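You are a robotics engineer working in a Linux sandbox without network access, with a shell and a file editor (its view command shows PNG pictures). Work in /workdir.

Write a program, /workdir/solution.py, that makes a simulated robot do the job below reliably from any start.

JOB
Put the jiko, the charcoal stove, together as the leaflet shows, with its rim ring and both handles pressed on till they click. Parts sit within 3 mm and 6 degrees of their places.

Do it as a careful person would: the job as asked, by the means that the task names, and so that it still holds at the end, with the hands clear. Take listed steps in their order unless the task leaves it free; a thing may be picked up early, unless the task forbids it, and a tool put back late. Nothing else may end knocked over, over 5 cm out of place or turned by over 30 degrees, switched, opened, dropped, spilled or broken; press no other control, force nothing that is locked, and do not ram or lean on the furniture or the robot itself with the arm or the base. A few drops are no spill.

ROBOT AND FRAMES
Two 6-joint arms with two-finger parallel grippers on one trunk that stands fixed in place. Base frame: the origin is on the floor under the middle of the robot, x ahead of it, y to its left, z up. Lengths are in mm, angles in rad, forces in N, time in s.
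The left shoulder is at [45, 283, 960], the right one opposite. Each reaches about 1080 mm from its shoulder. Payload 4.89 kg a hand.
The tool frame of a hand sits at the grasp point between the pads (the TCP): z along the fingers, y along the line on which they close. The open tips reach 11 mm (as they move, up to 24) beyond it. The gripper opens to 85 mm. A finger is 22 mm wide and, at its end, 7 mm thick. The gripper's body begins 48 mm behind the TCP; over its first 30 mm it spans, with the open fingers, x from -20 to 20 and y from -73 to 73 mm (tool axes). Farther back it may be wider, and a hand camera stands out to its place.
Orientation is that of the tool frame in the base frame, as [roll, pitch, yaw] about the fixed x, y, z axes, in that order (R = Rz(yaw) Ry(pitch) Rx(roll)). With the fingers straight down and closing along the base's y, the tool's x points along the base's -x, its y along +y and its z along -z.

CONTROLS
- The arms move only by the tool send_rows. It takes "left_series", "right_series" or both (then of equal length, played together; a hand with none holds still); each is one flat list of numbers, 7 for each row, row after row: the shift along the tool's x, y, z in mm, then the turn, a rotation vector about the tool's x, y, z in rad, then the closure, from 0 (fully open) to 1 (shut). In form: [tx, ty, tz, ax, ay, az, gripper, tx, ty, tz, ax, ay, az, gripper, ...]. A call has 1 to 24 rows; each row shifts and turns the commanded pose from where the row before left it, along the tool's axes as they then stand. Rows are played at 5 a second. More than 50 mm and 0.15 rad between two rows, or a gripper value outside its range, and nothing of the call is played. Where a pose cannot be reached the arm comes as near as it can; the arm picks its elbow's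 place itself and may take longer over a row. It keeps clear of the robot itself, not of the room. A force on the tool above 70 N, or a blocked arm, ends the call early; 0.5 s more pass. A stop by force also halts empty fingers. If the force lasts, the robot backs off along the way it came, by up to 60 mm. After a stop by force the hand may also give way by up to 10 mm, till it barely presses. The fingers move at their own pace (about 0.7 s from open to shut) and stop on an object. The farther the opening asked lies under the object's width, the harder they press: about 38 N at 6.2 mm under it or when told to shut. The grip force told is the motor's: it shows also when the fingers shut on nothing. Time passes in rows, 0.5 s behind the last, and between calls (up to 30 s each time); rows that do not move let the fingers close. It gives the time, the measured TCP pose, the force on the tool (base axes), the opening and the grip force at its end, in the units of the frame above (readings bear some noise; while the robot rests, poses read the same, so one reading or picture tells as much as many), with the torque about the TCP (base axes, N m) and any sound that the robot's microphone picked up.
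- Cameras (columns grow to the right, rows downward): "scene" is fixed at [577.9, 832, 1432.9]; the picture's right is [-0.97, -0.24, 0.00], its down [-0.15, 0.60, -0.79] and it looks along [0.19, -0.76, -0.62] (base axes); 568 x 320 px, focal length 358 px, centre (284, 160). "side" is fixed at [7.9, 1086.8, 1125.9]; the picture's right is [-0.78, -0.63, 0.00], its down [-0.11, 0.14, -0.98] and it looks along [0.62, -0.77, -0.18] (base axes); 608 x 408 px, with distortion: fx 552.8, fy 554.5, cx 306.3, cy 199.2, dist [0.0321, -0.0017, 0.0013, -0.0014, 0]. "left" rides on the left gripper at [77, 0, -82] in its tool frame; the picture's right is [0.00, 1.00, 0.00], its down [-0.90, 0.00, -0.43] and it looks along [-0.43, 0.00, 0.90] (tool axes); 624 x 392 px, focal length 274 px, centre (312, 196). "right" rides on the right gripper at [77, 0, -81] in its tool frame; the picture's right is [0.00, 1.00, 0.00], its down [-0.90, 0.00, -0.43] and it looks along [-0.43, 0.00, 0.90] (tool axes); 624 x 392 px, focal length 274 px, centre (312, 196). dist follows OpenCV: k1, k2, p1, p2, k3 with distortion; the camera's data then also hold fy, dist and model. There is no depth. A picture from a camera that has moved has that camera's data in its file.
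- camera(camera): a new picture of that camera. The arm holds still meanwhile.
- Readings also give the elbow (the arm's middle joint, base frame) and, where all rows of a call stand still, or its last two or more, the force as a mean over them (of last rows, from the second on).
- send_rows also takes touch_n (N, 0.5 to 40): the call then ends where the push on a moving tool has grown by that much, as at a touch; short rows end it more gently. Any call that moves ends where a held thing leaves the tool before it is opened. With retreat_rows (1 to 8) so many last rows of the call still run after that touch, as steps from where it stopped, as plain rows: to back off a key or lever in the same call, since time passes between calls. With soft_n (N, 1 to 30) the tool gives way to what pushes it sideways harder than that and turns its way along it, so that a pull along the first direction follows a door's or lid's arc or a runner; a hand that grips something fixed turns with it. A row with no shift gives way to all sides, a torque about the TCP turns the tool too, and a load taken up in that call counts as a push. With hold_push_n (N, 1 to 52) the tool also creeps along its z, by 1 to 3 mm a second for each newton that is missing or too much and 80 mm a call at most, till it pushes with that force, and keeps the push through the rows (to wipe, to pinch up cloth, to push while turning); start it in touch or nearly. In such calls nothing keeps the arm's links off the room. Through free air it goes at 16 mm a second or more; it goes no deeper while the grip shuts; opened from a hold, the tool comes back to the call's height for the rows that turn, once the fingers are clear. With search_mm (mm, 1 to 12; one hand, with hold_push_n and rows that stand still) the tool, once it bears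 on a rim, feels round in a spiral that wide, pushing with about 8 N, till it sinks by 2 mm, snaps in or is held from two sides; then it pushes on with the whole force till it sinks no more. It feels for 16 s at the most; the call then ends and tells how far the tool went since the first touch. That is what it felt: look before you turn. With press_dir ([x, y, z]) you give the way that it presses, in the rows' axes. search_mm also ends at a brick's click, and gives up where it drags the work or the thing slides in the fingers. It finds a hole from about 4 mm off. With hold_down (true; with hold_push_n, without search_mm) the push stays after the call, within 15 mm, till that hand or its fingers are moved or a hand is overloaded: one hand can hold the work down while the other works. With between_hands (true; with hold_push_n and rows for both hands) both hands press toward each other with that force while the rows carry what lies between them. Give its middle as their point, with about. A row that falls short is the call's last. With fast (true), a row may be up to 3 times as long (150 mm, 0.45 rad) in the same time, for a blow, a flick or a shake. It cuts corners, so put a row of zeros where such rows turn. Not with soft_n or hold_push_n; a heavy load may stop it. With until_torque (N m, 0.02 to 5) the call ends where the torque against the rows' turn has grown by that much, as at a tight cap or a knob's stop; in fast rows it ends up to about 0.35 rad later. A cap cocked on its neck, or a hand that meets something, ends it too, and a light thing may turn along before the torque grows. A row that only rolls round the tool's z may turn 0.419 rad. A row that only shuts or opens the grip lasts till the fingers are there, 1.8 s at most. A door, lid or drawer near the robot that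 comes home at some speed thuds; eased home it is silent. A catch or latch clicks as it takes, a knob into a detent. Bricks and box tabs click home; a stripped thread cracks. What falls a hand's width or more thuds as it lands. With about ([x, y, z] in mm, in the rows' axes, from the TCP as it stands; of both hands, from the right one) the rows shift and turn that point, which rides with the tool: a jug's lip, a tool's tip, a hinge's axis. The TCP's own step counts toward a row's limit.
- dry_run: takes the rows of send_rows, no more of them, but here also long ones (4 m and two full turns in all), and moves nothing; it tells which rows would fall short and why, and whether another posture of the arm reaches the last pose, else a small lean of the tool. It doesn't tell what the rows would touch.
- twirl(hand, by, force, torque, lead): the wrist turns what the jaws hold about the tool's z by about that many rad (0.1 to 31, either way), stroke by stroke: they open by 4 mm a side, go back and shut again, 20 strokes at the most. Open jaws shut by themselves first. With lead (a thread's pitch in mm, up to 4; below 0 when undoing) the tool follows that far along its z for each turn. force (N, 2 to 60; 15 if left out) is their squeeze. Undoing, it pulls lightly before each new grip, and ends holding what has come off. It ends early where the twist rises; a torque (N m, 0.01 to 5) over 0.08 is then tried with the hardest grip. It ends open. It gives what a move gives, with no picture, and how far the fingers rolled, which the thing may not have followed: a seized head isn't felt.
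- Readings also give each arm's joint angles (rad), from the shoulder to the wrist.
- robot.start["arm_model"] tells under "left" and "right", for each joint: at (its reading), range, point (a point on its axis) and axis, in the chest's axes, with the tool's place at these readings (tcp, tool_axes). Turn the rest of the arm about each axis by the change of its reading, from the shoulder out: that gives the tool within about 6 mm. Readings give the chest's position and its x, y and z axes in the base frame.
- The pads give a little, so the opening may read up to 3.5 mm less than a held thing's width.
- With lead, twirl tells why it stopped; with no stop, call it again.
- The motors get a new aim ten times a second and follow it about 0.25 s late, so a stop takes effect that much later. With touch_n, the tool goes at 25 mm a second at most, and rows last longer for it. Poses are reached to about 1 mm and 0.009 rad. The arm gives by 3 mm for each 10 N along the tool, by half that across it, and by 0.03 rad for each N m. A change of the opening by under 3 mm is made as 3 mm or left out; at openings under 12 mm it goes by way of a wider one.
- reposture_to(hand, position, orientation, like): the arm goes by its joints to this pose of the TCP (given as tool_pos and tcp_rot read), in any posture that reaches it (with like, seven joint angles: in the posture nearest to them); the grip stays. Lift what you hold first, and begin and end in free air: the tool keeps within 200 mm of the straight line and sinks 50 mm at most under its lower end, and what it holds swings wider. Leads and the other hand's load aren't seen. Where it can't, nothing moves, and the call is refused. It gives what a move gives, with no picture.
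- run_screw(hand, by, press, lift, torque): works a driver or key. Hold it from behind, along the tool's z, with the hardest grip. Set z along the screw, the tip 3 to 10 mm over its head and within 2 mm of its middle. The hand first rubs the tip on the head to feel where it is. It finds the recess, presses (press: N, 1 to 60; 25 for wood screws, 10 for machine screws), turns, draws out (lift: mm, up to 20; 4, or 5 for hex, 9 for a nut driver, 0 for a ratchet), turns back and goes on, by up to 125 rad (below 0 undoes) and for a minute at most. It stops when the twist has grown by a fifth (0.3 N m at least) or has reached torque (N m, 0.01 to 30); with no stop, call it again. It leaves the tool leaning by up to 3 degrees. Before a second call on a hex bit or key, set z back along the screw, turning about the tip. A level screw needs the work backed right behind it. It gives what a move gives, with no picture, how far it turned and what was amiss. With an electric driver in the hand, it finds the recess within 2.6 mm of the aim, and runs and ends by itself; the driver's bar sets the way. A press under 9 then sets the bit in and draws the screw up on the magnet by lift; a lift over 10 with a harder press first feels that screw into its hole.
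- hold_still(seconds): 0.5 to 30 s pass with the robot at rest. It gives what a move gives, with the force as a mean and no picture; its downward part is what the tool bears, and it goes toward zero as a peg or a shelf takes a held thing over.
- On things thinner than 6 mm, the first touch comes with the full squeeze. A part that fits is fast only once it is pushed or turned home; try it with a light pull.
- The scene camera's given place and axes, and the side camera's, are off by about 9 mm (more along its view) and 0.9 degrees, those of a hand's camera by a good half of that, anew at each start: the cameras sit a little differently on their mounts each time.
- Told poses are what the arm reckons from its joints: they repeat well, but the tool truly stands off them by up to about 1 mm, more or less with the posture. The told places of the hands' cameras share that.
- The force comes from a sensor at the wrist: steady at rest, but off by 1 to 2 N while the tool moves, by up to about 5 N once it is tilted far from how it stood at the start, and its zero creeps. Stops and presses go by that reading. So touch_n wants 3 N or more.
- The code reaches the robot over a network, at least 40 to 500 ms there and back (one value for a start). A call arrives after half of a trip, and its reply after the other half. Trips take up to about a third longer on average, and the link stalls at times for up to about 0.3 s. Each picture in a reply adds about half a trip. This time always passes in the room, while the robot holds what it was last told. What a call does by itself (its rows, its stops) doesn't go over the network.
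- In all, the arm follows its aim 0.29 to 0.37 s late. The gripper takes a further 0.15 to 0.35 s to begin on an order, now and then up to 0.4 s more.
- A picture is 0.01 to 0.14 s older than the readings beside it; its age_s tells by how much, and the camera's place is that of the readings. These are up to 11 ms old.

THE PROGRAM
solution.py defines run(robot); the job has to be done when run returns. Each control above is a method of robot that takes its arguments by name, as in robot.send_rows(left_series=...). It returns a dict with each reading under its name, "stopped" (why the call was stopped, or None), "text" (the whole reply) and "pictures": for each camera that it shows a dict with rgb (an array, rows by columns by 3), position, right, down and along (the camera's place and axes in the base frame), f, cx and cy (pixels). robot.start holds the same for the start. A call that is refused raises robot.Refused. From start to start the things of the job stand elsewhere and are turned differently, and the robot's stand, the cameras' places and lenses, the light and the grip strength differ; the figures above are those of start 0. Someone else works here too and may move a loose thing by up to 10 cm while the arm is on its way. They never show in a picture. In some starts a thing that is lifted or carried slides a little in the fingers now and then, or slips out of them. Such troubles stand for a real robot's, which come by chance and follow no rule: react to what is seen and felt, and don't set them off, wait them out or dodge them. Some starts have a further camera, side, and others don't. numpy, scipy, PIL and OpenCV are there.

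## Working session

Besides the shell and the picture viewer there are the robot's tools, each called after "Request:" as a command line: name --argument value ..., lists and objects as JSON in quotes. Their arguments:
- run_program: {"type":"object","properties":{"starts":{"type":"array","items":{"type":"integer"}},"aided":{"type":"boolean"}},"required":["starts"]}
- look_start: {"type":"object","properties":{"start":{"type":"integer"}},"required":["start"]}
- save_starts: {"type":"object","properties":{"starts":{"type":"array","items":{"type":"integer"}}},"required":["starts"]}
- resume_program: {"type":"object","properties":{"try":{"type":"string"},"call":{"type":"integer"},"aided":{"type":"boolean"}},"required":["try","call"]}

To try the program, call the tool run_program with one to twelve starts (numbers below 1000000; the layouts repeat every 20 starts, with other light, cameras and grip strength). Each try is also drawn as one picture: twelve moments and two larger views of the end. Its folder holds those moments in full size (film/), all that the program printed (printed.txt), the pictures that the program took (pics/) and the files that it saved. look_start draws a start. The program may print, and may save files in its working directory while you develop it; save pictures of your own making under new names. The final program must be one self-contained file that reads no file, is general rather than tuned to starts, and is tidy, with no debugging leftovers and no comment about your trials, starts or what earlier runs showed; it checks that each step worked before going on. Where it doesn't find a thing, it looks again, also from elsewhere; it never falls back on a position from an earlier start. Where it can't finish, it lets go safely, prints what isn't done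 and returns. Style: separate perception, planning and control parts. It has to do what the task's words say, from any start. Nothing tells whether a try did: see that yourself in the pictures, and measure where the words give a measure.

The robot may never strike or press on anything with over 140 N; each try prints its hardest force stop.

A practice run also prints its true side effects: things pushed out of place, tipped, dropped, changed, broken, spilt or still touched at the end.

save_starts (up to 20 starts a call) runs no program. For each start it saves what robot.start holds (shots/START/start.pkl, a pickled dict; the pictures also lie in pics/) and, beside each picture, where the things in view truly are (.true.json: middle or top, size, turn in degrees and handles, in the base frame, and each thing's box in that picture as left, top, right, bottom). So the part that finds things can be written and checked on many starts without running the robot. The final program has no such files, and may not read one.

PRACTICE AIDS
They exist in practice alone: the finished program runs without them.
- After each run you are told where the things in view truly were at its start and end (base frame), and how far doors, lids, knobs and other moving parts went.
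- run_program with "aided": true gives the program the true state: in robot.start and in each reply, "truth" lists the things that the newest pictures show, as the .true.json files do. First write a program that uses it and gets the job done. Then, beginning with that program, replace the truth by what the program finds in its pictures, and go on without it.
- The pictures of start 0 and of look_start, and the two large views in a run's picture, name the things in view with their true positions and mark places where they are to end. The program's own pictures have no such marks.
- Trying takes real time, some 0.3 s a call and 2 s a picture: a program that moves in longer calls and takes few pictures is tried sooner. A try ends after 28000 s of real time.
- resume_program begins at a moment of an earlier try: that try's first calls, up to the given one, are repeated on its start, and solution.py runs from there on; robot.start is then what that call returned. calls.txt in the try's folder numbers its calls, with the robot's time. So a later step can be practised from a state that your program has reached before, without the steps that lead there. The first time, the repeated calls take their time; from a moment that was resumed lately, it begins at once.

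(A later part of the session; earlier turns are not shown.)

```bash
cd /workdir; cat src/50_planning.py
```

```text
# =====================================================================================
# Planning: free paths, viewpoints, grips and hand-overs
# =====================================================================================

class Obstacles:
    """What one arm has to keep clear of: the table, the far side of the work area, things and the other arm.

    without: things to leave out (with the body, all that is on it);
    partner: the poses of the other arm's tool, if not the one that it has now.
    """

    def __init__(self, world, arm, without=(), partner=None):
        self.world, self.arm, self.table, self.far = world, arm, world.table, world.far
        other = world.other(arm)
        without = [arm.load, *without, *(world.seated() if world.body in without else ())]
        things = [(thing.kind.shape, thing.pose) for thing in world.besides(*without)]
        limbs = [placed for tool in ([other.pose] if partner is None else partner) for placed in other.shapes(tool)]
        loads = [(other.load.kind.shape, tool @ other.hold) for tool in partner or () if other.load is not None]
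        self.opaque = things + limbs
        self.placed = [(shape, inv(place), extra) for group, extra in ((things, 0.0), (limbs, 6.0), (loads, 0.0)) for shape, place in group]
        self.centres = np.array([apply(place, shape.middle) for shape, place in things + limbs + loads])
        self.radii = np.array([shape.radius for shape, _, _ in self.placed])

    def distance(self, points, far=24.0):
        flat = points.reshape(-1, 3)
        height = flat[:, 2] - self.table
        d = np.minimum(np.minimum(height, np.maximum(self.far - flat[:, 0], height - 300)), far)
        for i, near in within(self.centres, self.radii + far, flat):
            shape, back, extra = self.placed[i]
            d[near] = np.minimum(d[near], shape.distance(apply(back, flat[near]), far + extra) - extra)
        return d.reshape(points.shape[:-1])

    def clearance(self, poses, width=None, carried=None, every=1):
        """For each tool pose, the smallest gap left by the hand, the carried points and the links.

        With `every` above one, only so many of the points are tried: a quick upper bound.
        """
        poses = np.reshape(poses, (-1, 4, 4))
        points = hand_points(round(self.arm.width if width is None else width))
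        if carried is not None:
            points = np.concatenate([points, carried])
        centres, radii = self.arm.balls(poses)
        return np.minimum(self.distance(apply_each(poses, points[::every])).min(axis=1),
                          (self.distance(centres, radii.max() + 34.0) - radii - 10).min(axis=1))


def arms_apart(world, arm, poses, partner=None, width=None):
    """The smallest gap between the arm at these tool poses and the other arm."""
    obstacles = Obstacles(world, arm, world.things, partner)
    obstacles.table = -np.inf
    return obstacles.clearance(poses, width, carried_points(arm)).min()


def carried_points(arm):
    return None if arm.load is None else apply(arm.hold, arm.load.kind.shape.skin(8)[0])


def leg_length(a, b):
    """A length (mm) for a move between two sets of arm coordinates; a radian counts as 250 mm."""
    return np.hypot(np.linalg.norm(b[..., :3] - a[..., :3], axis=-1), 250 * np.linalg.norm(b[..., 3:] - a[..., 3:], axis=-1))


def leg_rows(arm, a, b, step):
    """The tool poses, one a row, of a leg that starts and ends gently."""
    for count in itertools.count(max(1, int(leg_length(a, b) / step))):
        pace = np.minimum(np.minimum(np.arange(count), np.arange(count)[::-1]) * 0.35 + 0.3, 1)
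        poses = arm.tool_poses(a + np.outer(np.r_[0, np.cumsum(pace)] / pace.sum(), b - a))
        if (np.array([gap(p, q) for p, q in zip(poses, poses[1:])]) <= (step, step / 6)).all():
            return list(poses[1:])


def plan_route(obstacles, goal, margin=14.0):
    """A free path of the arm from where it is to the goal, as tool poses, or None."""
    arm = obstacles.arm
    carried = carried_points(arm)
    start, end = arm.coordinates([arm.pose, goal])
    room = obstacles.clearance([arm.pose, goal], carried=carried) - 1.5
    least_slack = min(arm.slack([arm.pose, goal]).min(), 0) - 0.04

    def over_table(poses):
        return obstacles.world.margin(apply_each(np.array(poses), carried).mean(axis=1)).min()

    def free(a, b):
        line = np.linspace(a, b, int(leg_length(a, b) / 16) + 2)
        poses = arm.tool_poses(line)
        if arm.slack(poses).min() < least_slack:
            return False
        if carried is not None and over_table(poses) < min(over_table([arm.pose, goal]), 80) - 30:
            return False
        needed = np.minimum(np.minimum(room[0] + 0.1 * leg_length(line, start), room[1] + 0.1 * leg_length(line, end)), margin)
        return all((obstacles.clearance(poses, carried=carried, every=every) >= needed).all() for every in (12, 1))

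    def lifted(point, height, back):
        inward = unit((arm.SHOULDER * arm.mirror.diagonal()[:3] - point[:3]) * [1, 1, 0])
        return np.r_[point[:3] + back * inward + max(0.0, height - point[2]) * Z, point[3:]]

    def detours():
        yield []
        for height, back in itertools.product(obstacles.table + np.array([130, 190, 250, 310, 380]), (0, 70)):
            a, b = lifted(start, height, back), lifted(end, height, back)
            yield from ([a], [b], [a, b])
        dice = np.random.default_rng(0)
        for _ in range(120):
            height = obstacles.table + dice.uniform(200, 420)
            a, b = lifted(start, height, dice.uniform(0, 120)), lifted(end, height, dice.uniform(0, 120))
            middle = a + dice.uniform(0, 1, 6) * (b - a) + np.r_[dice.normal(0, (70, 110, 30)), dice.normal(0, 0.2, 3)]
            yield [a, middle, b][dice.integers(2):2 + dice.integers(2)]

    for vias in detours():
        legs = [(a, b) for a, b in zip([start, *vias], [*vias, end]) if leg_length(a, b) > 0.01]
        if all(free(a, b) for a, b in legs):
            return [p for a, b in legs for p in leg_rows(arm, a, b, 46 if arm.load is None else 32)] or [goal]
    return None


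def plan_view(world, arm, targets, distance, earlier=(), elevations=(80, 60, 42), partner=None):
    """A path to a pose from which the hand's camera sees the target points.

    It looks, as far as it can, across the `earlier` directions of view. Returns None if there is no such pose.
    """
    obstacles = Obstacles(world, arm, partner=partner)
    centre = targets.mean(axis=0)
    aim = turn(X, -9) @ inv(arm.mount)  # puts the target above the fingers in the picture
    choices = list(itertools.product((1.0, 1.3), elevations, range(0, 360, 20), range(0, 360, 45)))
    directions = np.array([-heading(azimuth) * np.cos(np.radians(up)) - Z * np.sin(np.radians(up))
                           for _, up, azimuth, _ in choices])
    poses = np.array([frame(centre - along * distance * scale, along, heading(azimuth + 90)) @ turn(Z, roll) @ aim
                      for (scale, _, azimuth, roll), along in zip(choices, directions)])
    cost = leg_length(arm.coordinates(poses), arm.coordinates(arm.pose)) + 800 * np.array([c[0] for c in choices])
    for along in earlier:
        cost += 25 * np.maximum(0, 55 - np.degrees(np.arccos(np.clip(directions @ along, -1, 1))))
    if earlier:
        cost -= 900 * np.abs(directions @ np.linalg.svd([*earlier, 0.3 * Z])[2][-1])
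    order = np.argsort(cost)
    order = order[arm.slack(poses[order]) > 0.03]
    batches = (order[begin:begin + 30] for begin in range(0, len(order), 30))
    found = []
    for i in (i for batch in batches for i in batch[obstacles.clearance(poses[batch], every=12) > 18]):
        if found and (cost[i] > min(found)[0] and len(found) >= 6 or len(found) >= 100):
            break
        if obstacles.clearance(poses[i])[0] > 18:
            eye = (poses[i] @ arm.mount)[:3, 3]
            seen = unblocked(obstacles.opaque, eye, targets, 12.0).mean()
            found.append((cost[i] + 2500 * (1 - seen), i))
    for _, i in sorted(found)[:4]:
        path = plan_route(obstacles, poses[i])
        if path:
            return path
    return None


def survey_poses(arm, seed):
    """Tool poses from which one hand's camera sees its half of the table from all sides; a seed varies them."""
    poses, dice = [], np.random.default_rng(seed)
    for eye, target in (((600, 480), (790, 430)), ((740, 720), (790, 330)), ((890, 430), (720, 350)),
                        ((800, 270), (830, -30)), ((580, 160), (850, 20)), ((700, 70), (790, 430))):
        eye, target = (np.array([x, y * arm.outward, z]) for (x, y), z in ((eye, 1150.0), (target, 760.0)))
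        if seed:
            eye, target = eye + dice.uniform(-60, 60, 3) * [1, 1, 0], target + dice.uniform(-120, 120, 3) * [1, 1, 0]
        poses.append(frame(eye, target - eye, np.cross(Z, target - eye)) @ inv(arm.mount))
    return [tool for tool in poses if arm.slack(tool)[0] > 0]


def strain(arm, poses, least=0.03):
    """A cost for each tool pose: endless out of reach, rising with the lean and toward the ends of the ranges."""
    flat = np.reshape(poses, (-1, 4, 4))
    slack = arm.slack(flat)
    cost = np.arccos(np.clip(-flat[:, 2, 2], -1, 1)) + 6 * np.maximum(0.3 - slack, 0)
    return np.where(slack > least, cost, np.inf).reshape(np.shape(poses)[:-2])


def crowding(room, least=1.2, enough=6.0):
    """A cost for the smallest of these gaps."""
    room = np.min(room)
    return 2 * max(enough - room, 0) / enough if room >= least else np.inf


def cheapest(costs, surcharge, tries=600):
    """The least total, and its index, of an array of costs and a surcharge that is slow to work out."""
    best = np.inf, None
    for flat in np.argsort(costs, axis=None)[:tries]:
        index = np.unravel_index(flat, costs.shape)
        if costs[index] >= best[0]:
            break
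        best = min(best, (costs[index] + surcharge(*index), index), key=first)
    return best


class Handling:
    """What it costs one arm to handle a thing with each of some grips.

    The costs of reach come as arrays over the grips; those of room, which take longer, for one grip at a time.
    places: the poses through which the thing is taken, from where it is gripped to where it is let go.
    For a part that is in the hand already, less room and reach will do than are planned for beforehand.
    """

    def __init__(self, world, arm, thing, ways, places):
        self.world, self.arm, self.shape, self.grips, self.places = world, arm, world.whole(thing), ways, np.array(places)
        self.tools = np.array([grip.tool for grip in ways])
        self.obstacles = Obstacles(world, arm, [thing], partner=())
        self.taking_room = functools.cache(self.taking_room)
        self.snagged = sum(self.tools[:, :3, 2] @ snag > 0.92 for snag in thing.snags)
        self.least_room, self.least_slack = (-2.0, -0.04) if thing is arm.load else (0.5, 0.04)

    def taking(self):
        poses = self.places[:, None] @ self.tools
        poses = np.concatenate([poses, poses[[0, -1]] @ shift(z=-STANDOFF)])
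        return strain(self.arm, poses).max(axis=0) + [grip.cost for grip in self.grips] + 1.5 * self.snagged

    def own_room(self, n):
        """The gap between the open hand and the thing itself."""
        grip = self.grips[n]
        points = apply_each(grip.approach(), hand_points(round(grip.opening)))
        return self.shape.distance(points.reshape(-1, 3)).min() if grip.width else np.inf

    def taking_room(self, n):
        grip, clearance = self.grips[n], self.obstacles.clearance
        cost = crowding(clearance(self.places @ grip.tool, grip.width))
        for place in self.places[[0, -1]][:len(self.places)]:
            cost = cost if np.isinf(cost) else max(cost, crowding(clearance(place @ grip.approach(), grip.opening)))
        return cost if np.isinf(cost) else cost + crowding(self.own_room(n))

    def seating(self, seat):
        """The costs of reach for each grip and each of the seat's poses."""
        poses = (self.world.body.pose @ seat.stations()[[0, -1], None] @ seat.poses)[:, None] @ self.tools[:, None]
        starts = self.arm.coordinates(self.places[0] @ self.tools)[:, None]
        travel = leg_length(starts, self.arm.coordinates(poses[0]).reshape(*poses.shape[1:3], 6)) / 700
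        unfit = [[0 if grip.for_seating else np.inf] for grip in self.grips]
        return strain(self.arm, np.concatenate([poses, poses[1:] @ shift(z=-STANDOFF)]), self.least_slack).max(axis=0) + travel + unfit

    def seating_room(self, seat, n, m):
        grip, places = self.grips[n], self.world.body.pose @ seat.stations() @ seat.poses[m]
        cost = crowding(self.obstacles.clearance(places[-1] @ grip.approach(), grip.opening), self.least_room)
        if np.isfinite(cost):
            cost = max(cost, crowding(self.obstacles.clearance(places @ grip.tool, grip.width), self.least_room))
        blockers = [(seat.kind.shape, np.eye(4)), (fingers_shape(round(grip.width)), grip.tool)]
        return cost + 0.7 * (not unblocked(blockers, (grip.tool @ self.arm.mount)[:3, 3], seat.tip[None], 14.0)[0])

    def best_seating(self, seat, n=0):
        return cheapest(self.seating(seat)[n], functools.partial(self.seating_room, seat, n))


class Fitting:
    """The way of an arm's load into its seat, to the given pose in the body's frame, by the latest measurements."""

    def __init__(self, world, arm, seat, place):
        self.world, self.arm, self.seat, self.place = world, arm, seat, place

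    def tool(self, back, above=0.0):
        """The tool's pose with the part this far before its place."""
        return self.world.body.pose @ self.seat.before(back, above) @ self.place @ self.arm.grip.tool

    def course(self):
        """The tool's poses from before the opening till it has let go and drawn back."""
        end = self.tool(self.seat.short)
        return [self.tool(self.seat.start), end, end @ shift(z=-STANDOFF)]

    @property
    def tip(self):
        return apply(self.arm.hold, self.seat.tip)

    @property
    def way(self):
        return self.world.body.pose[:3, :3] @ self.seat.way

    @property
    def remaining(self):
        return (apply(self.tool(0), self.tip) - apply(self.arm.pose, self.tip)) @ self.way


def plan_seating(world, arm, seat):
    """The pose, in the body's frame, in which the arm can seat its load as it holds it; or None."""
    index = Handling(world, arm, arm.load, [arm.grip], [arm.load.pose]).best_seating(seat)[1]
    return None if index is None else seat.poses[index]


def plan_pick(world, thing, seat):
    """An arm and a grip with which to seat the part or, failing that, to hand it over; or None."""
    handlings = [Handling(world, arm, thing, thing.kind.grips, [thing.pose]) for arm in world.arms]
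    taking = np.array([handling.taking() for handling in handlings])

    def seating_room(a, n, m):
        cost = handlings[a].taking_room(n)
        return cost if np.isinf(cost) else cost + handlings[a].seating_room(seat, n, m)

    index = cheapest(taking[..., None] + [handling.seating(seat) for handling in handlings], seating_room, 3000)[1]
    if index is not None:
        return world.arms[index[0]], thing.kind.grips[index[1]]
    order = (np.unravel_index(flat, taking.shape) for flat in np.argsort(taking, axis=None)[:np.isfinite(taking).sum()])
    free = ((world.arms[a], thing.kind.grips[n]) for a, n in order if np.isfinite(handlings[a].taking_room(n)))
    return next((choice for choice in itertools.islice(free, 40) if plan_handover(world, *choice, thing, seat)), None)


def plan_handover(world, giver, given, thing, seat):
    """Where to hold out a part that is held with the given grip, and the grip for the other hand; or None."""
    taker = world.other(giver)
    handling = Handling(world, taker, thing, [grip for grip in thing.kind.grips if grip.for_seating], [thing.pose])
    seating = handling.seating(seat)
    spread_of_hands = np.arccos(np.clip(handling.tools[:, :3, 2] @ given.tool[:3, 2], -1, 1))
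    costs = seating.min(axis=1) + [grip.cost for grip in handling.grips] + np.abs(spread_of_hands - 1.7)
    meetings = {}

    def surcharge(n):
        grip = handling.grips[n]
        points = apply_each(inv(given.tool) @ grip.approach(), hand_points(round(grip.opening))).reshape(-1, 3)
        cost = crowding(hand_shape(round(given.opening)).distance(points), 3, 10)
        if np.isfinite(cost):
            cost += crowding(handling.own_room(n))
        if np.isfinite(cost):
            cost += cheapest(seating[n], functools.partial(handling.seating_room, seat, n))[0] - seating[n].min()
        if np.isfinite(cost):
            meetings[n] = plan_meeting(world, thing, {giver: given, taker: grip})
            cost += 0 if meetings[n] is not None else np.inf
        return cost

    index = cheapest(costs, surcharge, 150)[1]
    return None if index is None else (meetings[index[0]], handling.grips[index[0]])


def plan_meeting(world, thing, hands):
    """A pose of the part, low over the table, at which both arms can hold it with their grips; or None."""
    left, right = (hands[arm].tool[:3, 2] for arm in world.arms)
    into_v = inv(frame(thing.kind.shape.middle, right - left, right + left + 1e-3))
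    spots = itertools.product(world.top.low[0] + np.array([110, 190]), range(-360, 361, 90), world.table + np.array([130, 200, 280]))
    turns = [turn(Z, yaw) @ turn(Y, pitch) @ turn(X, roll) @ frame((0, 0, 0), Y, -Z) @ into_v
             for yaw, pitch, roll in itertools.product((0, -30, 30), (0, -30, -60), (0, -20, 20))]
    places = (np.array([pose(spot) for spot in spots])[:, None] @ turns).reshape(-1, 4, 4)
    costs = sum(strain(arm, places[:, None] @ grip.approach()[[0, -1]]).max(axis=1) for arm, grip in hands.items())
    obstacles = {arm: Obstacles(world, arm, [thing], partner=()) for arm in hands}
    skin = thing.kind.shape.skin(8)[0]

    def room(i):
        for arm, grip in hands.items():
            if obstacles[arm].clearance(places[i] @ grip.approach(), grip.opening, apply(inv(grip.tool), skin)).min() < 16:
                return np.inf
        return 0 if links_apart({arm: places[i] @ grip.tool for arm, grip in hands.items()}) > 25 else np.inf

    index = cheapest(costs + (places[:, 2, 3] - world.table) / 100, room, 120)[1]
    return None if index is None else places[index]


def links_apart(tools):
    """The smallest gap between the links of the two arms with their tools at these poses."""
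    (a, radii_a), (b, radii_b) = (arm.balls(tool) for arm, tool in tools.items())
    return (cdist(a[0], b[0]) - radii_a[:, None] - radii_b).min()


def plan_hands(world, thing, ways, places, count):
    """Grips, by arm, for one hand or for two on opposite sides that follow a thing through the places; or None."""
    handlings = [Handling(world, arm, thing, ways, places) for arm in world.arms]
    costs = np.array([handling.taking() for handling in handlings])
    if count == 1:
        index = cheapest(costs, lambda a, n: handlings[a].taking_room(n))[1]
        return None if index is None else {world.arms[index[0]]: ways[index[1]]}
    points = np.array([grip.point[:2] for grip in ways])
    pairs = np.array([(n, m) for n in np.flatnonzero(np.isfinite(costs[0]))
                      for m in np.flatnonzero(np.isfinite(costs[1]) & (np.abs(points + points[n]).max(axis=1) < 1))], int).reshape(-1, 2)

    def room(i):
        n, m = pairs[i]
        cost = handlings[0].taking_room(n) + handlings[1].taking_room(m)
        for place in places if np.isfinite(cost) else ():
            apart = arms_apart(world, world.arms[0], place @ ways[n].approach()[[0, -1]], [place @ ways[m].tool], ways[n].opening)
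            cost = max(cost, crowding(apart, 8, 20))
        return cost

    index = cheapest(costs[0, pairs[:, 0]] + costs[1, pairs[:, 1]], room, 3000)[1]
    return None if index is None else {arm: ways[n] for arm, n in zip(world.arms, pairs[index])}


def plan_stand(world):
    """Where the body should stand: near the robot, its mouth toward it and room all round. None if it does."""
    body = world.body
    obstacles = Obstacles(world, world.arms[0], [body], partner=())
    obstacles.table = -np.inf
    runway = Shape(box(-45, 45, -300, -105, 4, 60)).skin(15)[0]
    points = np.concatenate([BODY_SHAPE.skin(15)[0], runway])

    def distance_cost(place):
        return (abs(place[0, 3] - world.top.low[0] - 215) + 0.4 * abs(place[1, 3])
                + 2 * max(abs(wrap(bearing(place[:3, 0]) + 90)) - 8, 0))

    def room_cost(place):
        room = obstacles.distance(apply(place, points), 60.0).min()
        return 2 * (60 - room) if room > 8 else np.inf

    places = [shift(world.top.low[0] + x, y, world.table) @ turn(Z, -90)
              for x in range(190, 320, 25) for y in range(-220, 221, 20)]
    cost, index = cheapest(np.array([distance_cost(place) for place in places]), lambda i: room_cost(places[i]))
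    return None if distance_cost(body.pose) + room_cost(body.pose) <= cost + 40 else places[index[0]]


def plan_carry(world, goal):
    """Poses that take the body to the goal, or as far toward it as one grip allows, and the two grips; or None."""
    start = world.body.pose
    obstacles = Obstacles(world, world.arms[0], [world.body], partner=())
    obstacles.table = -np.inf
    skin = BODY_SHAPE.skin(15)[0]
    rotation = wrap(bearing(goal[:3, 0]) - bearing(start[:3, 0]))
    for most, share in itertools.product((100, 65, 45, 25, 0), (1.0, 0.5)):
        degrees, move = np.clip(rotation, -most, most), share * (goal[:3, 3] - start[:3, 3])
        count = int(max(abs(degrees) / 4, np.linalg.norm(move) / 10)) + 2
        places = np.array([pose(s * move) @ start @ turn(Z, s * degrees) for s in np.linspace(0, 1, count)])
        room = obstacles.distance(apply_each(places, skin)).min(axis=1)
        if room.min() > min(room[0] - 1, 5):
            hands = plan_hands(world, world.body, BODY.grips, places[[0, count // 2, -1]], 2)
            if hands:
                return places, hands
    return None


def plan_exit(world, arm):
    """The tool pose to which a part is drawn clear of where it lay: upward, or along itself out of a socket."""
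    for seat in SEATS:
        depth = seat.depth(world.on_body(arm.load)) if seat.kind is arm.load.kind else 0
        if depth:
            return pose(world.body.pose[:3, :3] @ seat.before(depth + 15)[:3, 3]) @ arm.pose
    obstacles, carried = Obstacles(world, arm), carried_points(arm)
    exits = [np.array([pose(way * share) @ arm.pose for share in (0.1, 0.2, 0.4, 0.7, 1.0)])
             for way in (45 * Z, 45 * arm.load.pose[:3, 2], 45 * Z - 25 * arm.pose[:3, 2])]
    merits = [obstacles.clearance(poses, carried=carried).min() - 1.5 * i - 100 * (arm.slack(poses).min() < 0)
              for i, poses in enumerate(exits)]
    return exits[np.argmax(merits)][-1]


def plan_set_down(world, arm):
    """A path that takes the load to just over a free spot of the table, or None."""
    obstacles, carried = Obstacles(world, arm), carried_points(arm)
    lowest = apply(arm.pose, np.concatenate([carried, hand_points(round(arm.width))]))[:, 2].min()
    moves = np.array(list(itertools.product(range(-300, 301, 30), range(-600, 601, 30), [world.table + 25 - lowest], (0, -45, 45, -90, 90))))
    poses = np.array([pose(move[:3]) @ about(arm.load.middle, turn(Z, move[3])) @ arm.pose for move in moves])
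    margins = world.margin(apply_each(poses, carried[::len(carried) // 12])).reshape(len(poses), -1).min(axis=1)
    costs = np.where((margins > 50) & (arm.slack(poses) > 0.03), np.linalg.norm(moves[:, [0, 1, 3]], axis=1), np.inf)
    free = (poses[i] for i in np.argsort(costs)[:np.isfinite(costs).sum()] if obstacles.clearance(poses[i], carried=carried)[0] > 14)
    return next(filter(None, (plan_route(obstacles, goal, 8.0) for goal in itertools.islice(free, 0, 40, 10))), None)
```

```bash
cd /workdir; cat src/70_job.py
```

```text
# =====================================================================================
# The job
# =====================================================================================

ATTEMPTS = 10  # for each step


class Job:
    """Works through the leaflet. A step that meets a setback is taken up again from how things then stand."""

    def __init__(self, robot):
        self.driver = Driver(robot)
        self.arms = self.driver.arms
        self.world = World(self.arms)
        self.surveys = itertools.count()

    # ----- moving through free air

    def park(self, arm):
        goal = pose((600, 520 * arm.outward, 1090), DOWN)
        if arm.load is None and gap(arm.pose, goal)[0] > 10:
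            path = plan_route(Obstacles(self.world, arm), goal)
            if path:
                self.driver.follow(arm, path)

    def go(self, arm, goal, then=()):
        """Takes the tool to the goal. The other arm makes way if need be, also for the poses that come then."""
        other = self.world.other(arm)
        if arms_apart(self.world, arm, [goal, *then]) < 14:
            self.park(other)
        path = plan_route(Obstacles(self.world, arm), goal)
        if path is None:
            self.park(other)
            path = plan_route(Obstacles(self.world, arm), goal) or plan_route(Obstacles(self.world, arm), goal, 5.0)
        if path is None:
            raise Setback(f"there is no free way for the {arm.side} arm")
        self.driver.follow(arm, path)

    def back_out(self, arms, distance=STANDOFF):
        self.driver.slide({arm: arm.pose @ shift(z=-distance) for arm in arms}, step=15.0, touch_n=12.0)

    def rise(self):
        """Lifts the hands, with their loads, higher than anything of the job stands."""
        for arm in self.arms:
            lowest = min(arm.pose[2, 3] - 25, np.inf if arm.load is None else arm.load.points(300)[:, 2].min())
            if lowest < self.world.table + 165:
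                self.driver.slide({arm: shift(z=self.world.table + 170 - lowest) @ arm.pose}, touch_n=12.0)

    # ----- looking

    def picture(self, arm):
        return Picture(self.driver.photo(arm), arm, self.arms)

    def survey(self):
        """Pictures of the whole table, from other places each time."""
        pictures, seed = [], next(self.surveys)
        for arm in self.arms:
            for tool in survey_poses(arm, seed):
                self.go(arm, tool)
                pictures.append(self.picture(arm))
        return pictures

    def views(self, targets, distance, count=2, pictures=()):
        """Pictures of the target points from different sides, by the nearer hand that is free, after any that are given."""
        centre = targets.mean(axis=0)
        arms = sorted((arm for arm in self.arms if arm.load is None), key=lambda arm: -arm.outward * centre[1])
        pictures = list(pictures)
        for _ in range(count):
            earlier = [unit(centre - picture.camera[:3, 3]) for picture in pictures]
            for arm in arms:
                path = plan_view(self.world, arm, targets, distance, earlier)
                if path:
                    self.driver.follow(arm, path)
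                    pictures.append(self.picture(arm))
                    break
        if not pictures:
            raise Setback("there is no free place to look from")
        return pictures

    def watch(self, holder, seat, poses, pictures=()):
        """Brings the free hand's camera to see the seat's opening, keeping clear of the holder at the poses.

        It looks from the side or, if there are pictures already, from where they do not.
        """
        world, arm = self.world, self.world.other(holder)
        targets = apply(world.body.pose @ seat.poses[0], seat.tip + np.outer(seat.start + np.array([-10, 0, 15, 35]), -seat.way))
        earlier = [unit(targets[0] - camera[:3, 3]) for camera in [p.camera for p in pictures] or [holder.pose @ holder.mount]]
        elevations = (70, 50, 30) if pictures else (50, 35, 20)
        path = plan_view(world, arm, targets, 140 + 0.6 * seat.kind.shape.radius, earlier, elevations, [holder.pose, *poses])
        if path:
            self.driver.follow(arm, path)

    def find_body(self):
        self.rise()
        for distance in (300, 360):
            if self.world.locate_body(self.views(self.world.body.points(), distance, 3)):
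                return
        raise Setback("the body is not to be seen")

    def fetch(self, seat):
        """A loose part for this seat, measured from close by, and the pictures of it. One that lies on the stove comes first."""
        world, kind = self.world, seat.kind
        if not world.loose(kind):
            world.look_for([kind], self.survey())
        if not world.loose(kind):
            raise Setback(f"no {kind.name} is to be seen")
        thing = min(world.loose(kind), key=lambda thing: (not world.is_over_body(thing), thing.tries,
                                                          np.linalg.norm(thing.middle - world.body.middle)))
        thing.tries += 1
        for _ in range(3):
            believed = thing.middle
            pictures = self.views(thing.points(), 150 + 0.8 * kind.shape.radius)
            if not world.locate(thing, pictures):
                break
            if np.linalg.norm(thing.middle - believed) < 25:
                world.look_for(PARTS, pictures, thing.middle)
                return thing, pictures
        pictures = self.views(thing.points(), 340, 3)
        world.things.remove(thing)
        world.look_for([kind], pictures, thing.middle, 260.0)
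        raise Setback(f"the {kind.name} was not where it was last seen")

    # ----- gripping

    def close_in(self, thing, hands, earlier=()):
        """Grips a thing with the hands (a grip for each arm), after a last look from close by."""
        world, driver = self.world, self.driver
        driver.set_openings({arm: grip.opening for arm, grip in hands.items()})
        self.stand_off(thing, hands)
        pictures = [self.picture(arm) for arm in hands]
        believed = thing.pose
        if not world.track(thing, pictures):
            raise Setback(f"the {thing.kind.name} has been moved")
        moved = np.linalg.norm(thing.middle - apply(believed, thing.kind.shape.middle))
        if moved > 8:
            raise Setback(f"the {thing.kind.name} has been moved")
        world.move(thing, believed)
        world.refine([thing], [*pictures, *earlier])
        for arm, grip in hands.items():
            driver.settle(arm, thing.pose @ grip.tool @ shift(z=-28))
        driver.slide({arm: thing.pose @ grip.tool for arm, grip in hands.items()}, step=5.0, touch_n=4.5)
        if any(gap(arm.pose, thing.pose @ grip.tool)[0] > 3.5 for arm, grip in hands.items()):
            self.back_out(hands)
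            raise Setback(f"a finger met something on its way to the {thing.kind.name}")
        driver.set_openings(dict.fromkeys(hands, 0.0))
        if not all(grip.is_filled(arm.width) and arm.width < grip.width + 5 for arm, grip in hands.items()):
            self.let_go(hands)
            raise Setback(f"the {thing.kind.name} was not gripped as meant")

    def stand_off(self, thing, hands):
        """Brings the hands to where they stand off before their grips."""
        for arm, grip in hands.items():
            self.go(arm, thing.pose @ grip.approach()[-1], thing.pose @ grip.approach())

    def let_go(self, hands):
        """Opens the hands, a little at first so that what they held settles gently, and draws them back."""
        for arm in hands:
            arm.load = None
        self.driver.set_openings({arm: min(grip.width + 5, grip.opening) for arm, grip in hands.items()})
        self.driver.set_openings({arm: grip.opening for arm, grip in hands.items()})
        self.back_out(hands)

    def take_up(self, arm, thing, grip):
        arm.load, arm.grip = thing, copy.copy(grip)

    def pick(self, seat):
        """Takes up a part for the seat, unless it is found to lie there already."""
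        thing, pictures = self.fetch(seat)
        if seat.holds(self.world.on_body(thing)):
            thing.seat = seat
            return
        choice = plan_pick(self.world, thing, seat)
        if choice is None:
            self.stand_body()
            raise Setback(f"no grip reaches the {thing.kind.name}")
        arm, grip = choice
        thing.snags.append(grip.tool[:3, 2])
        self.close_in(thing, {arm: grip}, pictures)
        thing.snags.clear()
        self.take_up(arm, thing, grip)
        if self.driver.slide({arm: plan_exit(self.world, arm)}, step=6.0, touch_n=18.0):
            self.let_go({arm: grip})
            raise Setback(f"the {thing.kind.name} is caught on something")
        self.world.track(thing, [self.picture(arm)])

    def hand_over(self, giver, seat):
        """Passes the load to the other hand, in a grip with which it can be seated. Gives that arm."""
        thing, given, taker = giver.load, giver.grip, self.world.other(giver)
        plan = plan_handover(self.world, giver, given, thing, seat)
        if plan is None:
            self.set_down(giver)
            raise Setback(f"the {thing.kind.name} can't be seated as it is held")
        place, grip = plan
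        self.go(giver, place @ given.tool)
        self.close_in(thing, {taker: grip}, [self.picture(giver)])
        self.take_up(taker, thing, grip)
        self.let_go({giver: given})
        return taker

    def set_down(self, arm):
        """Puts the load on a free spot of the table."""
        path = plan_set_down(self.world, arm)
        if path is None:
            self.park(self.world.other(arm))
            self.driver.slide({arm: plan_exit(self.world, arm)}, step=6.0, touch_n=8.0)
            raise Setback(f"there is no place to put the {arm.load.kind.name} down")
        self.driver.follow(arm, path)
        self.driver.slide({arm: shift(z=-40) @ arm.pose}, step=3.0, touch_n=4.0)
        self.let_go({arm: arm.grip})

    # ----- the steps

    def read_scene(self):
        world = self.world
        world.read_scene(self.survey())
        if world.body is None:
            raise Setback("the body is not to be seen")
        if any(map(world.missing, PARTS)):
            world.look_for(PARTS, self.survey())

    def stand_body(self):
        """Carries the body, with both hands, to where its mouth faces the robot and all of it is in reach."""
        world = self.world
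        for _ in range(6):
            goal = plan_stand(world)
            plan = None if goal is None else plan_carry(world, goal)
            if plan is None:
                return
            places, hands = plan
            self.close_in(world.body, hands)
            places = pose(world.body.pose[:3, 3] - places[0][:3, 3]) @ places
            holds = {arm: inv(places[0]) @ arm.pose for arm in hands}
            lifts = np.r_[2, 5, 8, np.full(len(places) + 1, 11.0)]
            stages = [places[0]] * 3 + [*places, places[-1]]
            self.driver.play({arm: [shift(z=lift) @ place @ hold for lift, place in zip(lifts, stages)] for arm, hold in holds.items()})
            self.driver.slide({arm: shift(z=-11) @ arm.pose for arm in hands}, step=2.5)
            arm = self.arms[0]
            world.move(world.body, arm.pose @ inv(holds[arm]))
            self.let_go(hands)
            if not world.track(world.body, [self.picture(arm) for arm in hands]):
                self.find_body()

    def measure_load(self, arm, pictures):
        """Measures the held part and the body against each other."""
        world, thing = self.world, arm.load
        if not world.track(world.body, pictures):
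            raise Setback("the body has been moved")
        if not world.track(thing, pictures):
            world.locate(thing, [pictures[0], *self.views(thing.points(), 150 + 0.8 * thing.kind.shape.radius)])
            raise Setback(f"the {thing.kind.name} has shifted in the hand")
        world.refine([thing, world.body], pictures)

    def aim(self, fitting):
        """Brings the held part to just before its opening, measured from three sides."""
        arm, seat, other = fitting.arm, fitting.seat, self.world.other(fitting.arm)
        self.go(arm, fitting.tool(seat.start, seat.hover), fitting.course())
        self.watch(arm, seat, fitting.course())
        self.measure_load(arm, [self.picture(arm), self.picture(other)])
        if np.any(np.greater(gap(arm.pose, fitting.tool(seat.start, seat.hover)), (15, 8))):
            raise Setback(f"the {seat.kind.name} has shifted")
        self.driver.settle(arm, fitting.tool(seat.start), fitting.tip)
        pictures = [self.picture(arm), self.picture(other)]
        self.watch(arm, seat, fitting.course(), pictures)
        self.measure_load(arm, [*pictures, self.picture(other)])
        self.driver.settle(arm, fitting.tool(seat.entry + 4), fitting.tip)

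    def insert(self, fitting):
        """Eases the held part into its seat and lets go of it; if it does not go in, draws it out again."""
        driver, arm, seat, thing = self.driver, fitting.arm, fitting.seat, fitting.arm.load

        def advance(distance, **options):
            driver.slide({arm: pose(distance * fitting.way) @ arm.pose}, **options)

        self.aim(fitting)
        free, driver.clicked = arm.force, False
        advance(min(fitting.remaining + 2, 45), step=2.5, touch_n=4.5)
        if seat.play is not None and fitting.remaining > seat.entry - 9:
            driver.push(arm, fitting.way, 8.0, search_mm=4.0)
            driver.relax(arm, free)
        for _ in range(4):
            if seat.short + 2 < fitting.remaining < max(seat.entry - 9, 7):
                advance(fitting.remaining + 2, step=4.0, touch_n=6.0, soft_n=2.0)
        if fitting.remaining > seat.short + 4:
            advance(fitting.remaining - seat.start - 2, step=6.0, touch_n=15.0)
            raise Setback(f"the {thing.kind.name} did not go in")
        if seat.lift:
            driver.push(arm, fitting.way, 4.0)
            driver.slide({arm: shift(z=-seat.lift) @ arm.pose}, step=1.5, touch_n=3.5)
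        if seat.hands == 1:
            driver.press([arm], fitting.way, 28.0)
        driver.relax(arm, free)
        thing.seat = seat
        self.let_go({arm: arm.grip})
        thing.pose, thing.clicked = self.world.body.pose @ fitting.place, bool(seat.presses) and driver.clicked

    def press_home(self, thing):
        """Presses a part with the shut finger tips till it clicks."""
        seat, driver = thing.seat, self.driver
        hands = plan_hands(self.world, thing, seat.presses, [thing.pose], seat.hands)
        if hands is None:
            self.stand_body()
            raise Setback(f"the {thing.kind.name} is out of reach for pressing")
        driver.clicked = False
        driver.set_openings(dict.fromkeys(hands, 0.0))
        self.stand_off(thing, hands)
        for arm, grip in hands.items():
            driver.settle(arm, shift(z=12) @ thing.pose @ grip.tool)
            driver.slide({arm: shift(z=-18) @ arm.pose}, step=2.5, touch_n=3.5)
        driver.press(list(hands), -Z, 28.0)
        thing.clicked = driver.clicked
        self.back_out(hands)

    def inspect(self, thing, pictures):
        """Whether the pictures show the part in its place."""
        world = self.world
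        if not (world.track(world.body, pictures) and world.track(thing, pictures)):
            return False
        world.refine([thing, world.body], pictures)
        return thing.seat.holds(world.on_body(thing))

    def check(self, thing):
        """Makes sure by eye that a part is in its place. One that is not, and has not clicked, counts as loose again."""
        distance = 160 + 0.8 * thing.kind.shape.radius
        if self.inspect(thing, self.views(thing.points(), distance, 1, [self.picture(arm) for arm in self.arms])):
            return
        self.find_body()
        if not self.inspect(thing, self.views(thing.points(), distance, 3)) and not thing.clicked:
            thing.seat, thing.tries = None, -1
            raise Setback(f"the {thing.kind.name} is not in its place")

    def holder(self):
        return next((arm for arm in self.arms if arm.load is not None), None)

    def fill(self, seat):
        """Takes the step of the leaflet that fills this seat, or what is left of it."""
        world = self.world
        if world.occupant(seat) is None and self.holder() is None:
            self.pick(seat)
        if world.occupant(seat) is None:
            arm = self.holder()
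            place = plan_seating(world, arm, seat)
            if place is None:
                arm = self.hand_over(arm, seat)
                place = plan_seating(world, arm, seat)
            if place is None:
                raise Setback(f"the {seat.kind.name} can't be seated as it is held")
            self.insert(Fitting(world, arm, seat, place))
        thing = world.occupant(seat)
        self.check(thing)
        if seat.presses and not thing.clicked:
            self.press_home(thing)
            self.check(thing)
            if not thing.clicked:
                raise Setback(f"the {thing.kind.name} did not click")

    def review(self):
        """A last look at the stove. A part that only rests in a socket and has since left its place is fitted again."""
        pictures = self.views(self.world.body.points(), 280, 4)
        for seat in SEATS:
            thing = self.world.occupant(seat)
            if seat.play is not None and not seat.presses and (thing is None or not self.inspect(thing, pictures)):
                self.fill(seat)

    def recover(self):
        """After a setback: gives up a part that has left its hand, and finds the body again if it was lost."""
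        for arm in self.arms:
            if arm.load is not None and not arm.grip.is_filled(arm.width):
                thing, arm.load = arm.load, None
                self.world.let_fall(thing)
                self.rise()
        if self.world.body is not None and self.world.body.lost:
            self.find_body()

    def attempt(self, step, *arguments):
        """Tries a step till it works. Gives the last setback if it never does."""
        trouble = None
        for _ in range(ATTEMPTS):
            try:
                if trouble:
                    self.recover()
                return step(*arguments)
            except Setback as setback:
                trouble = setback
        return trouble

    def leave(self, arm):
        if arm.load is not None:
            self.set_down(arm)
        self.park(arm)

    def run(self):
        steps = [("finding the parts", self.read_scene), ("standing the body within reach", self.stand_body),
                 *((f"fitting the {seat.name}", functools.partial(self.fill, seat)) for seat in SEATS),
                 ("the last look", self.review)]
        for number, (_, step) in enumerate(steps):
            trouble = self.attempt(step)
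            if trouble:
                print(f"Not done: {', '.join(name for name, _ in steps[number:])}. Last setback: {trouble}.")
                break
        for arm in sorted(self.arms, key=lambda arm: arm.load is None):
            self.attempt(self.leave, arm)


def run(robot):
    Job(robot).run()
```

```bash
cd /workdir; cat dev/tl.py dev/wrap.py mk.sh dev/fin.py; ls runs | tail -15; ls dev
```

```text
# replay locate calls: share and error; also with the thing's pose scrambled
exec(open('/workdir/dev/rp.py').read())
k,n=map(int,sys.argv[1:3]); out=[]
def errs(t):
    c=apply(t.pose,np.array(MID.get(t.kind,t.kind.shape.middle))); ts=[u for u in D.truth if u['name']==NAMES[t.kind]]
    if not ts: return 999,0
    u=min(ts,key=lambda u:np.linalg.norm(c-u['centre'])); return np.linalg.norm(c-u['centre']),abs(angle_between(t.pose[:3,2],Z)-u['tilt'])
for f in sorted(glob.glob(f'/workdir/runs/{sys.argv[3]}*/log.pkl'))[k::n]:
    r=Run(f.split('/')[-2]); s=r.dir[-8:]+': '
    for e in r.log:
        if e['name']!='locate': continue
        w,a,ps=r.load(e); t=a[0]; got=[]; acc=w.accept; w.accept=lambda th,tr:(got.append(max(tr,key=first)),acc(th,tr))[1]
        ok=w.locate(*a); d,ang=errs(got[0][2]); bad=d>5 or ang>15
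        s+=f"{t.kind.name[-4:]}{got[0][1]*100:.0f}"+(f"/{got[0][0]:.0f}!{e['call']}:{d:.0f},{ang:.0f}!" if bad else '')+' '
    print(s,flush=True)


# ---- development wrapper
import pickle,time,glob,os,traceback
np.set_printoptions(precision=1,suppress=True,linewidth=200)
ALLK=[BODY,PAN,LINER,GRATE,RING,REST,HANDLE,*BOARDS]
NAMES=dict(zip(ALLK,['jiko body','ash pan','clay liner','iron grate','rim ring','pot rest','wooden handle','liner board','rim board']))
MID={BODY:(0,6.9,59),PAN:(0,51.5,19),HANDLE:(0,0,-21)}
D=type('D',(),dict(t=0.,calls=0,truth=[],pics=[],log=[],job=None,depth=0,seen={},step=-1))
def say(*a):
    with open('log.txt','a') as f: print(f'[{D.calls:3d} {D.t:5.0f}s cpu{time.process_time():4.0f}]',*a,file=f)
    if 'SETBACK' in str(a[0]): print(D.calls,*a[1:],flush=True)
def terr(th):
    n=NAMES.get(th.kind); c=apply(th.pose,np.array(MID.get(th.kind,th.kind.shape.middle))); ts=[t for t in D.truth if t['name']==n]
    if not ts: return f'at {c}'
    t=min(ts,key=lambda t:np.linalg.norm(c-t['centre']))
    return f"err {c-t['centre']} yaw {0 if th.kind.is_round else wrap(bearing(th.pose[:3,0])-t['yaw']):.0f} tilt {angle_between(th.pose[:3,2],Z):.0f}/{t['tilt']}"
def snapshot(w):
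    return dict(things=[(ALLK.index(t.kind),t.pose,None if t.seat is None else SEATS.index(t.seat),t.clicked) for t in w.things],table=w.table,top=w.top.a,far=w.far,
        arms=[dict(pose=a.pose,width=a.width,closure=a.closure,mount=a.mount,table_colour=a.table_colour,load=w.things.index(a.load) if a.load in w.things else None,grip=dict(vars(a.grip)) if a.grip else None) for a in w.arms])
def restore(w,s):
    w.things=[]
    for k,p,seat,c in s['things']:
        t=Thing(ALLK[k],p); t.seat=None if seat is None else SEATS[seat]; t.clicked=c; w.things.append(t)
    w.body=next((t for t in w.things if t.kind is BODY),None); w.table=s['table']; w.top=Prism([s['top']],-1,0); w.far=s['far']
    for a,d in zip(w.arms,s['arms']):
        vars(a).update(d); a.load=None if d['load'] is None else w.things[d['load']]
        if d['grip']: a.grip=Grip.__new__(Grip); vars(a.grip).update(d['grip'])
class Spy:
    def __init__(s,r): s.r=r; s.start=r.start; s.Refused=r.Refused
    def __getattr__(s,name):
        def f(**k):
            D.calls+=1; r=getattr(s.r,name)(**k); D.t=r.get('t',D.t)
            if name=='camera':
                D.truth=list({(t['name'],tuple(t['centre'])):t for t in [u for u in D.truth if D.seen.get(id(u),-9)>=D.calls-2]+list(r.get('truth',[]))}.values())
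                for t in r.get('truth',[]): D.seen[id(t)]=D.calls
                D.npic=getattr(D,'npic',0)+1
            elif r.get('stopped') or r.get('heard'):
                h=[h for h in('left','right') if h+'_series' in k]
                say('      ',str(r.get('stopped')).replace('the force on the tool changed by as much as was asked; the commanded pose now lies on the row','TOUCH').split("'s line")[0][:160],'| heard',r.get('heard'),*[f"{x[0]} {np.array(r[x+'_tool_pos'])} F{np.array(r[x+'_force'])} w{r[x+'_width']}" for x in h])
            return r
        return f
_pi=Picture.__init__
def _init(s,photo,arm,arms):
    _pi(s,photo,arm,arms); s.id=len(D.pics)
    D.pics.append(dict(n=D.npic,call=D.calls,side=arm.side,arms=[(a.pose,a.width) for a in arms],cam={k:v for k,v in photo.items() if k!='rgb'},truth=D.truth))
Picture.__init__=_init
_acc=World.accept
def _accept(s,thing,tries):
    old=thing.pose; r=_acc(s,thing,tries); g=gap(old@pose(thing.kind.shape.middle),thing.pose@pose(thing.kind.shape.middle))
    say(f'    see {thing.kind.name:10s}',' '.join(f'{a:.0f}/{b:.2f}' for a,b,_ in tries),f'moved {g[0]:.1f}mm {g[1]:.1f}d',terr(thing)); return r
World.accept=_accept
_add=World.add
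def _add2(s,search,found):
    for a,b,t in found: say(f'    found {t.kind.name:10s} {a:.0f}/{b:.2f}',terr(t))
    _add(s,search,found)
World.add=_add2
def logged(name):
    f=getattr(World,name)
    def g(s,*a):
        def enc(x):
            if isinstance(x,Picture): return ('pic',x.id)
            if isinstance(x,Thing): return ('thing',s.things.index(x))
            if isinstance(x,Kind): return ('kind',ALLK.index(x))
            if isinstance(x,(list,tuple)): return [enc(y) for y in x]
            return x
        D.log.append(dict(name=name,call=D.calls,args=enc(a),state=snapshot(s)))
        old=[t.pose for t in a[0]] if name=='refine' else 0
        r=f(s,*a)
        if name=='refine':
            for t,o in zip(a[0],old):
                m=pose(t.kind.shape.middle); g=gap(o@m,t.pose@m); say(f'    fine {t.kind.name:9s} moved {g[0]:.1f}mm {g[1]:.1f}d',terr(t),'SEAT %.1fmm %.1fd'%t.seat.error(s.on_body(t)) if t.seat else '')
        return r
    setattr(World,name,g)
for _n in 'read_scene look_for locate locate_body track refine'.split(): logged(_n)
def desc(arm,T): return f"{arm.side[0]} {T[:3,3]} lean {angle_between(T[:3,2],-Z):.0f} slack {arm.slack(T)[0]:.2f}"
def save(): pickle.dump(dict(pics=D.pics,log=D.log),open('log.pkl','wb'))
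def keep(job): pickle.dump(dict(snapshot(job.world),t=D.t,step=D.step,surveys=1),open(f'state_{D.calls}.pkl','wb')); save()
def traced(cls,name,before=None,after=None):
    f=getattr(cls,name)
    def g(s,*a,**k):
        say(f'  {name}',before(s,*a) if before else '')
        try: r=f(s,*a,**k)
        except Setback as e:
            if not hasattr(e,'told'): e.told=1; say('  SETBACK',e)
            raise
        if after: after(s,r,*a)
        return r
    setattr(cls,name,g)
traced(Job,'close_in',lambda s,t,h,*a:t.kind.name+' '+' | '.join(f'w{g.width:.0f} pt{g.point} '+desc(a,t.pose@g.tool) for a,g in h.items()),lambda s,r,t,h,*a:say('    widths',[a.width for a in h],[np.round(untwist(inv(t.pose@g.tool)@a.pose)[:3],1) for a,g in h.items()]))
traced(Job,'insert',lambda s,f:(keep(s),setattr(D,'fit',f),desc(f.arm,f.tool(0)))[2])
traced(Job,'aim',None,lambda s,r,f:say('    aimed',f.arm.pose[:3,3],'remaining %.1f'%f.remaining))
traced(Driver,'push',lambda s,a,w,f:f'{f} remaining {D.fit.remaining:.1f}',lambda s,r,a,*k:say(f'    pushed: remaining {D.fit.remaining:.1f}',a.pose[:3,3],a.force))
traced(Job,'hand_over',lambda s,*a:keep(s) or ''); traced(Job,'press_home'); traced(Job,'check'); traced(Job,'set_down'); traced(Job,'find_body'); traced(Job,'survey')
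traced(Job,'let_go',lambda s,h:' '.join(f'{a.side[0]} {a.pose[:3,3]} F{a.force} w{a.width}'+(f' remaining {D.fit.remaining:.1f}' if hasattr(D,'fit') and D.fit.arm is a and a.load and a.load.kind is D.fit.seat.kind else '') for a in h))
traced(Job,'fill',lambda s,seat:(setattr(D,'step',SEATS.index(seat)),keep(s),f'======== {seat.kind.name} {SEATS.index(seat)}')[2])
traced(Job,'stand_body',lambda s:(keep(s),'========')[1]); traced(Job,'read_scene')
traced(Driver,'press',None,lambda s,r,*a:say('    clicked',s.clicked)); traced(Job,'review'); traced(Job,'recover')
_run=Job.run
def run(robot):
    D.t=robot.start.get('t',0); state=None
    if D.t>1:
        for f in sorted(glob.glob('/workdir/runs/*/state_*.pkl')):
            s=pickle.load(open(f,'rb'))
            if abs(s['t']-D.t)<6 and all(np.linalg.norm(d['pose'][:3,3]-robot.start[h+'_tool_pos'])<1 for d,h in zip(s['arms'],('left','right'))): state=s; print('resumed from',f)
    D.job=job=Job(Spy(robot))
    if state:
        restore(job.world,state); job.read_scene=lambda:None; next(job.surveys)
        if state['step']>=0: job.stand_body=lambda:vars(job).pop('stand_body') and None
        fill=job.fill; job.fill=lambda seat:fill(seat) if SEATS.index(seat)>=state['step'] else None
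    try: job.run()
    except Exception: traceback.print_exc(); print(traceback.format_exc())
    save(); import resource; say('END rss',resource.getrusage(0).ru_maxrss//1024)
#!/bin/sh
cd /workdir; cat src/*.py > solution.py; [ "$1" = final ] || cat dev/wrap.py >> solution.py; python -m py_compile solution.py
# true end offsets from the last truth seen in the log's pictures
import sys,pickle,numpy as np,glob
def show(name,T):
    b=T['jiko body'][0]; y=np.radians(b['yaw']); R=np.array([[np.cos(y),-np.sin(y)],[np.sin(y),np.cos(y)]]); ax=np.array(b['centre'][:2])-R@[0,6.9]
    if 'rim ring' in T and abs(T['rim ring'][0]['centre'][2]-864)<3: ax=(ax+T['rim ring'][0]['centre'][:2])/2
    want={'ash pan':[(0,-53.5,765)],'clay liner':[(0,0,837)],'iron grate':[(0,0,827)],'rim ring':[(0,0,864)],'pot rest':[(85*np.cos(a),85*np.sin(a),861) for a in np.radians([90,210,330])],'wooden handle':[(128.2,0,844),(-128.2,0,844)]}
    s=f'{name:14s}'
    for k,ws in want.items():
        for t in T.get(k,[]):
            c=np.r_[R.T@(np.array(t['centre'][:2])-ax),t['centre'][2]]; d=min((c-w for w in ws),key=np.linalg.norm)
            s+=f" {k.split()[-1][:4]}({d[0]:.1f},{d[1]:.1f},{d[2]:.0f}|{t['tilt']})"+('!!' if np.linalg.norm(d)>2.8 else '')
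    print(s)
if __name__=='__main__':
  for f in sorted(glob.glob(f'/workdir/runs/{sys.argv[1]}*/log.pkl')):
    T={}
    for p in pickle.load(open(f,'rb'))['pics'][-4:]:
        new={}
        for t in p['truth']: new.setdefault(t['name'],[]).append(t)
        for k,v in new.items():
            if len(v)>=len(T.get(k,[])): T[k]=v
    if 'jiko body' in T: show(f.split('/')[-2],T)
012_start13
012_start5
013_start13
014_start1
014_start13
015_start200
015_start202
015_start203
015_start204
015_start205
015_start206
015_start207
015_start208
015_start209
015_start213
C.pkl
F.pkl
P.pkl
P2.pkl
S.sh
a1.py
a2.py
a3.py
a4.py
a5.py
a6.py
ba.py
base.py
cache
cal0.pkl
cal8.pkl
colfit.py
collect.py
colours.pkl
data.py
e1.py
e2.py
e3.py
e4.py
e5.py
e6.py
e7.py
ed.py
fake0.py
fin.py
flt.py
g1.py
g2.py
g3.py
g4.py
g5.py
g6.py
geofit.py
gf.py
gf_pan.py
head.py
kin.py
label.py
lay.py
lib.py
mont.py
ov.py
rp.py
t1.py
t2.py
t3.py
t4.py
t5.py
t6.py
t7.py
t8.py
t9.py
tb.py
tb.sh
tl.py
ts.py
ts2.py
ts3.py
wrap.py
x1.py
x2.py
x3.py
x4.py
x5.py
x6.py
```

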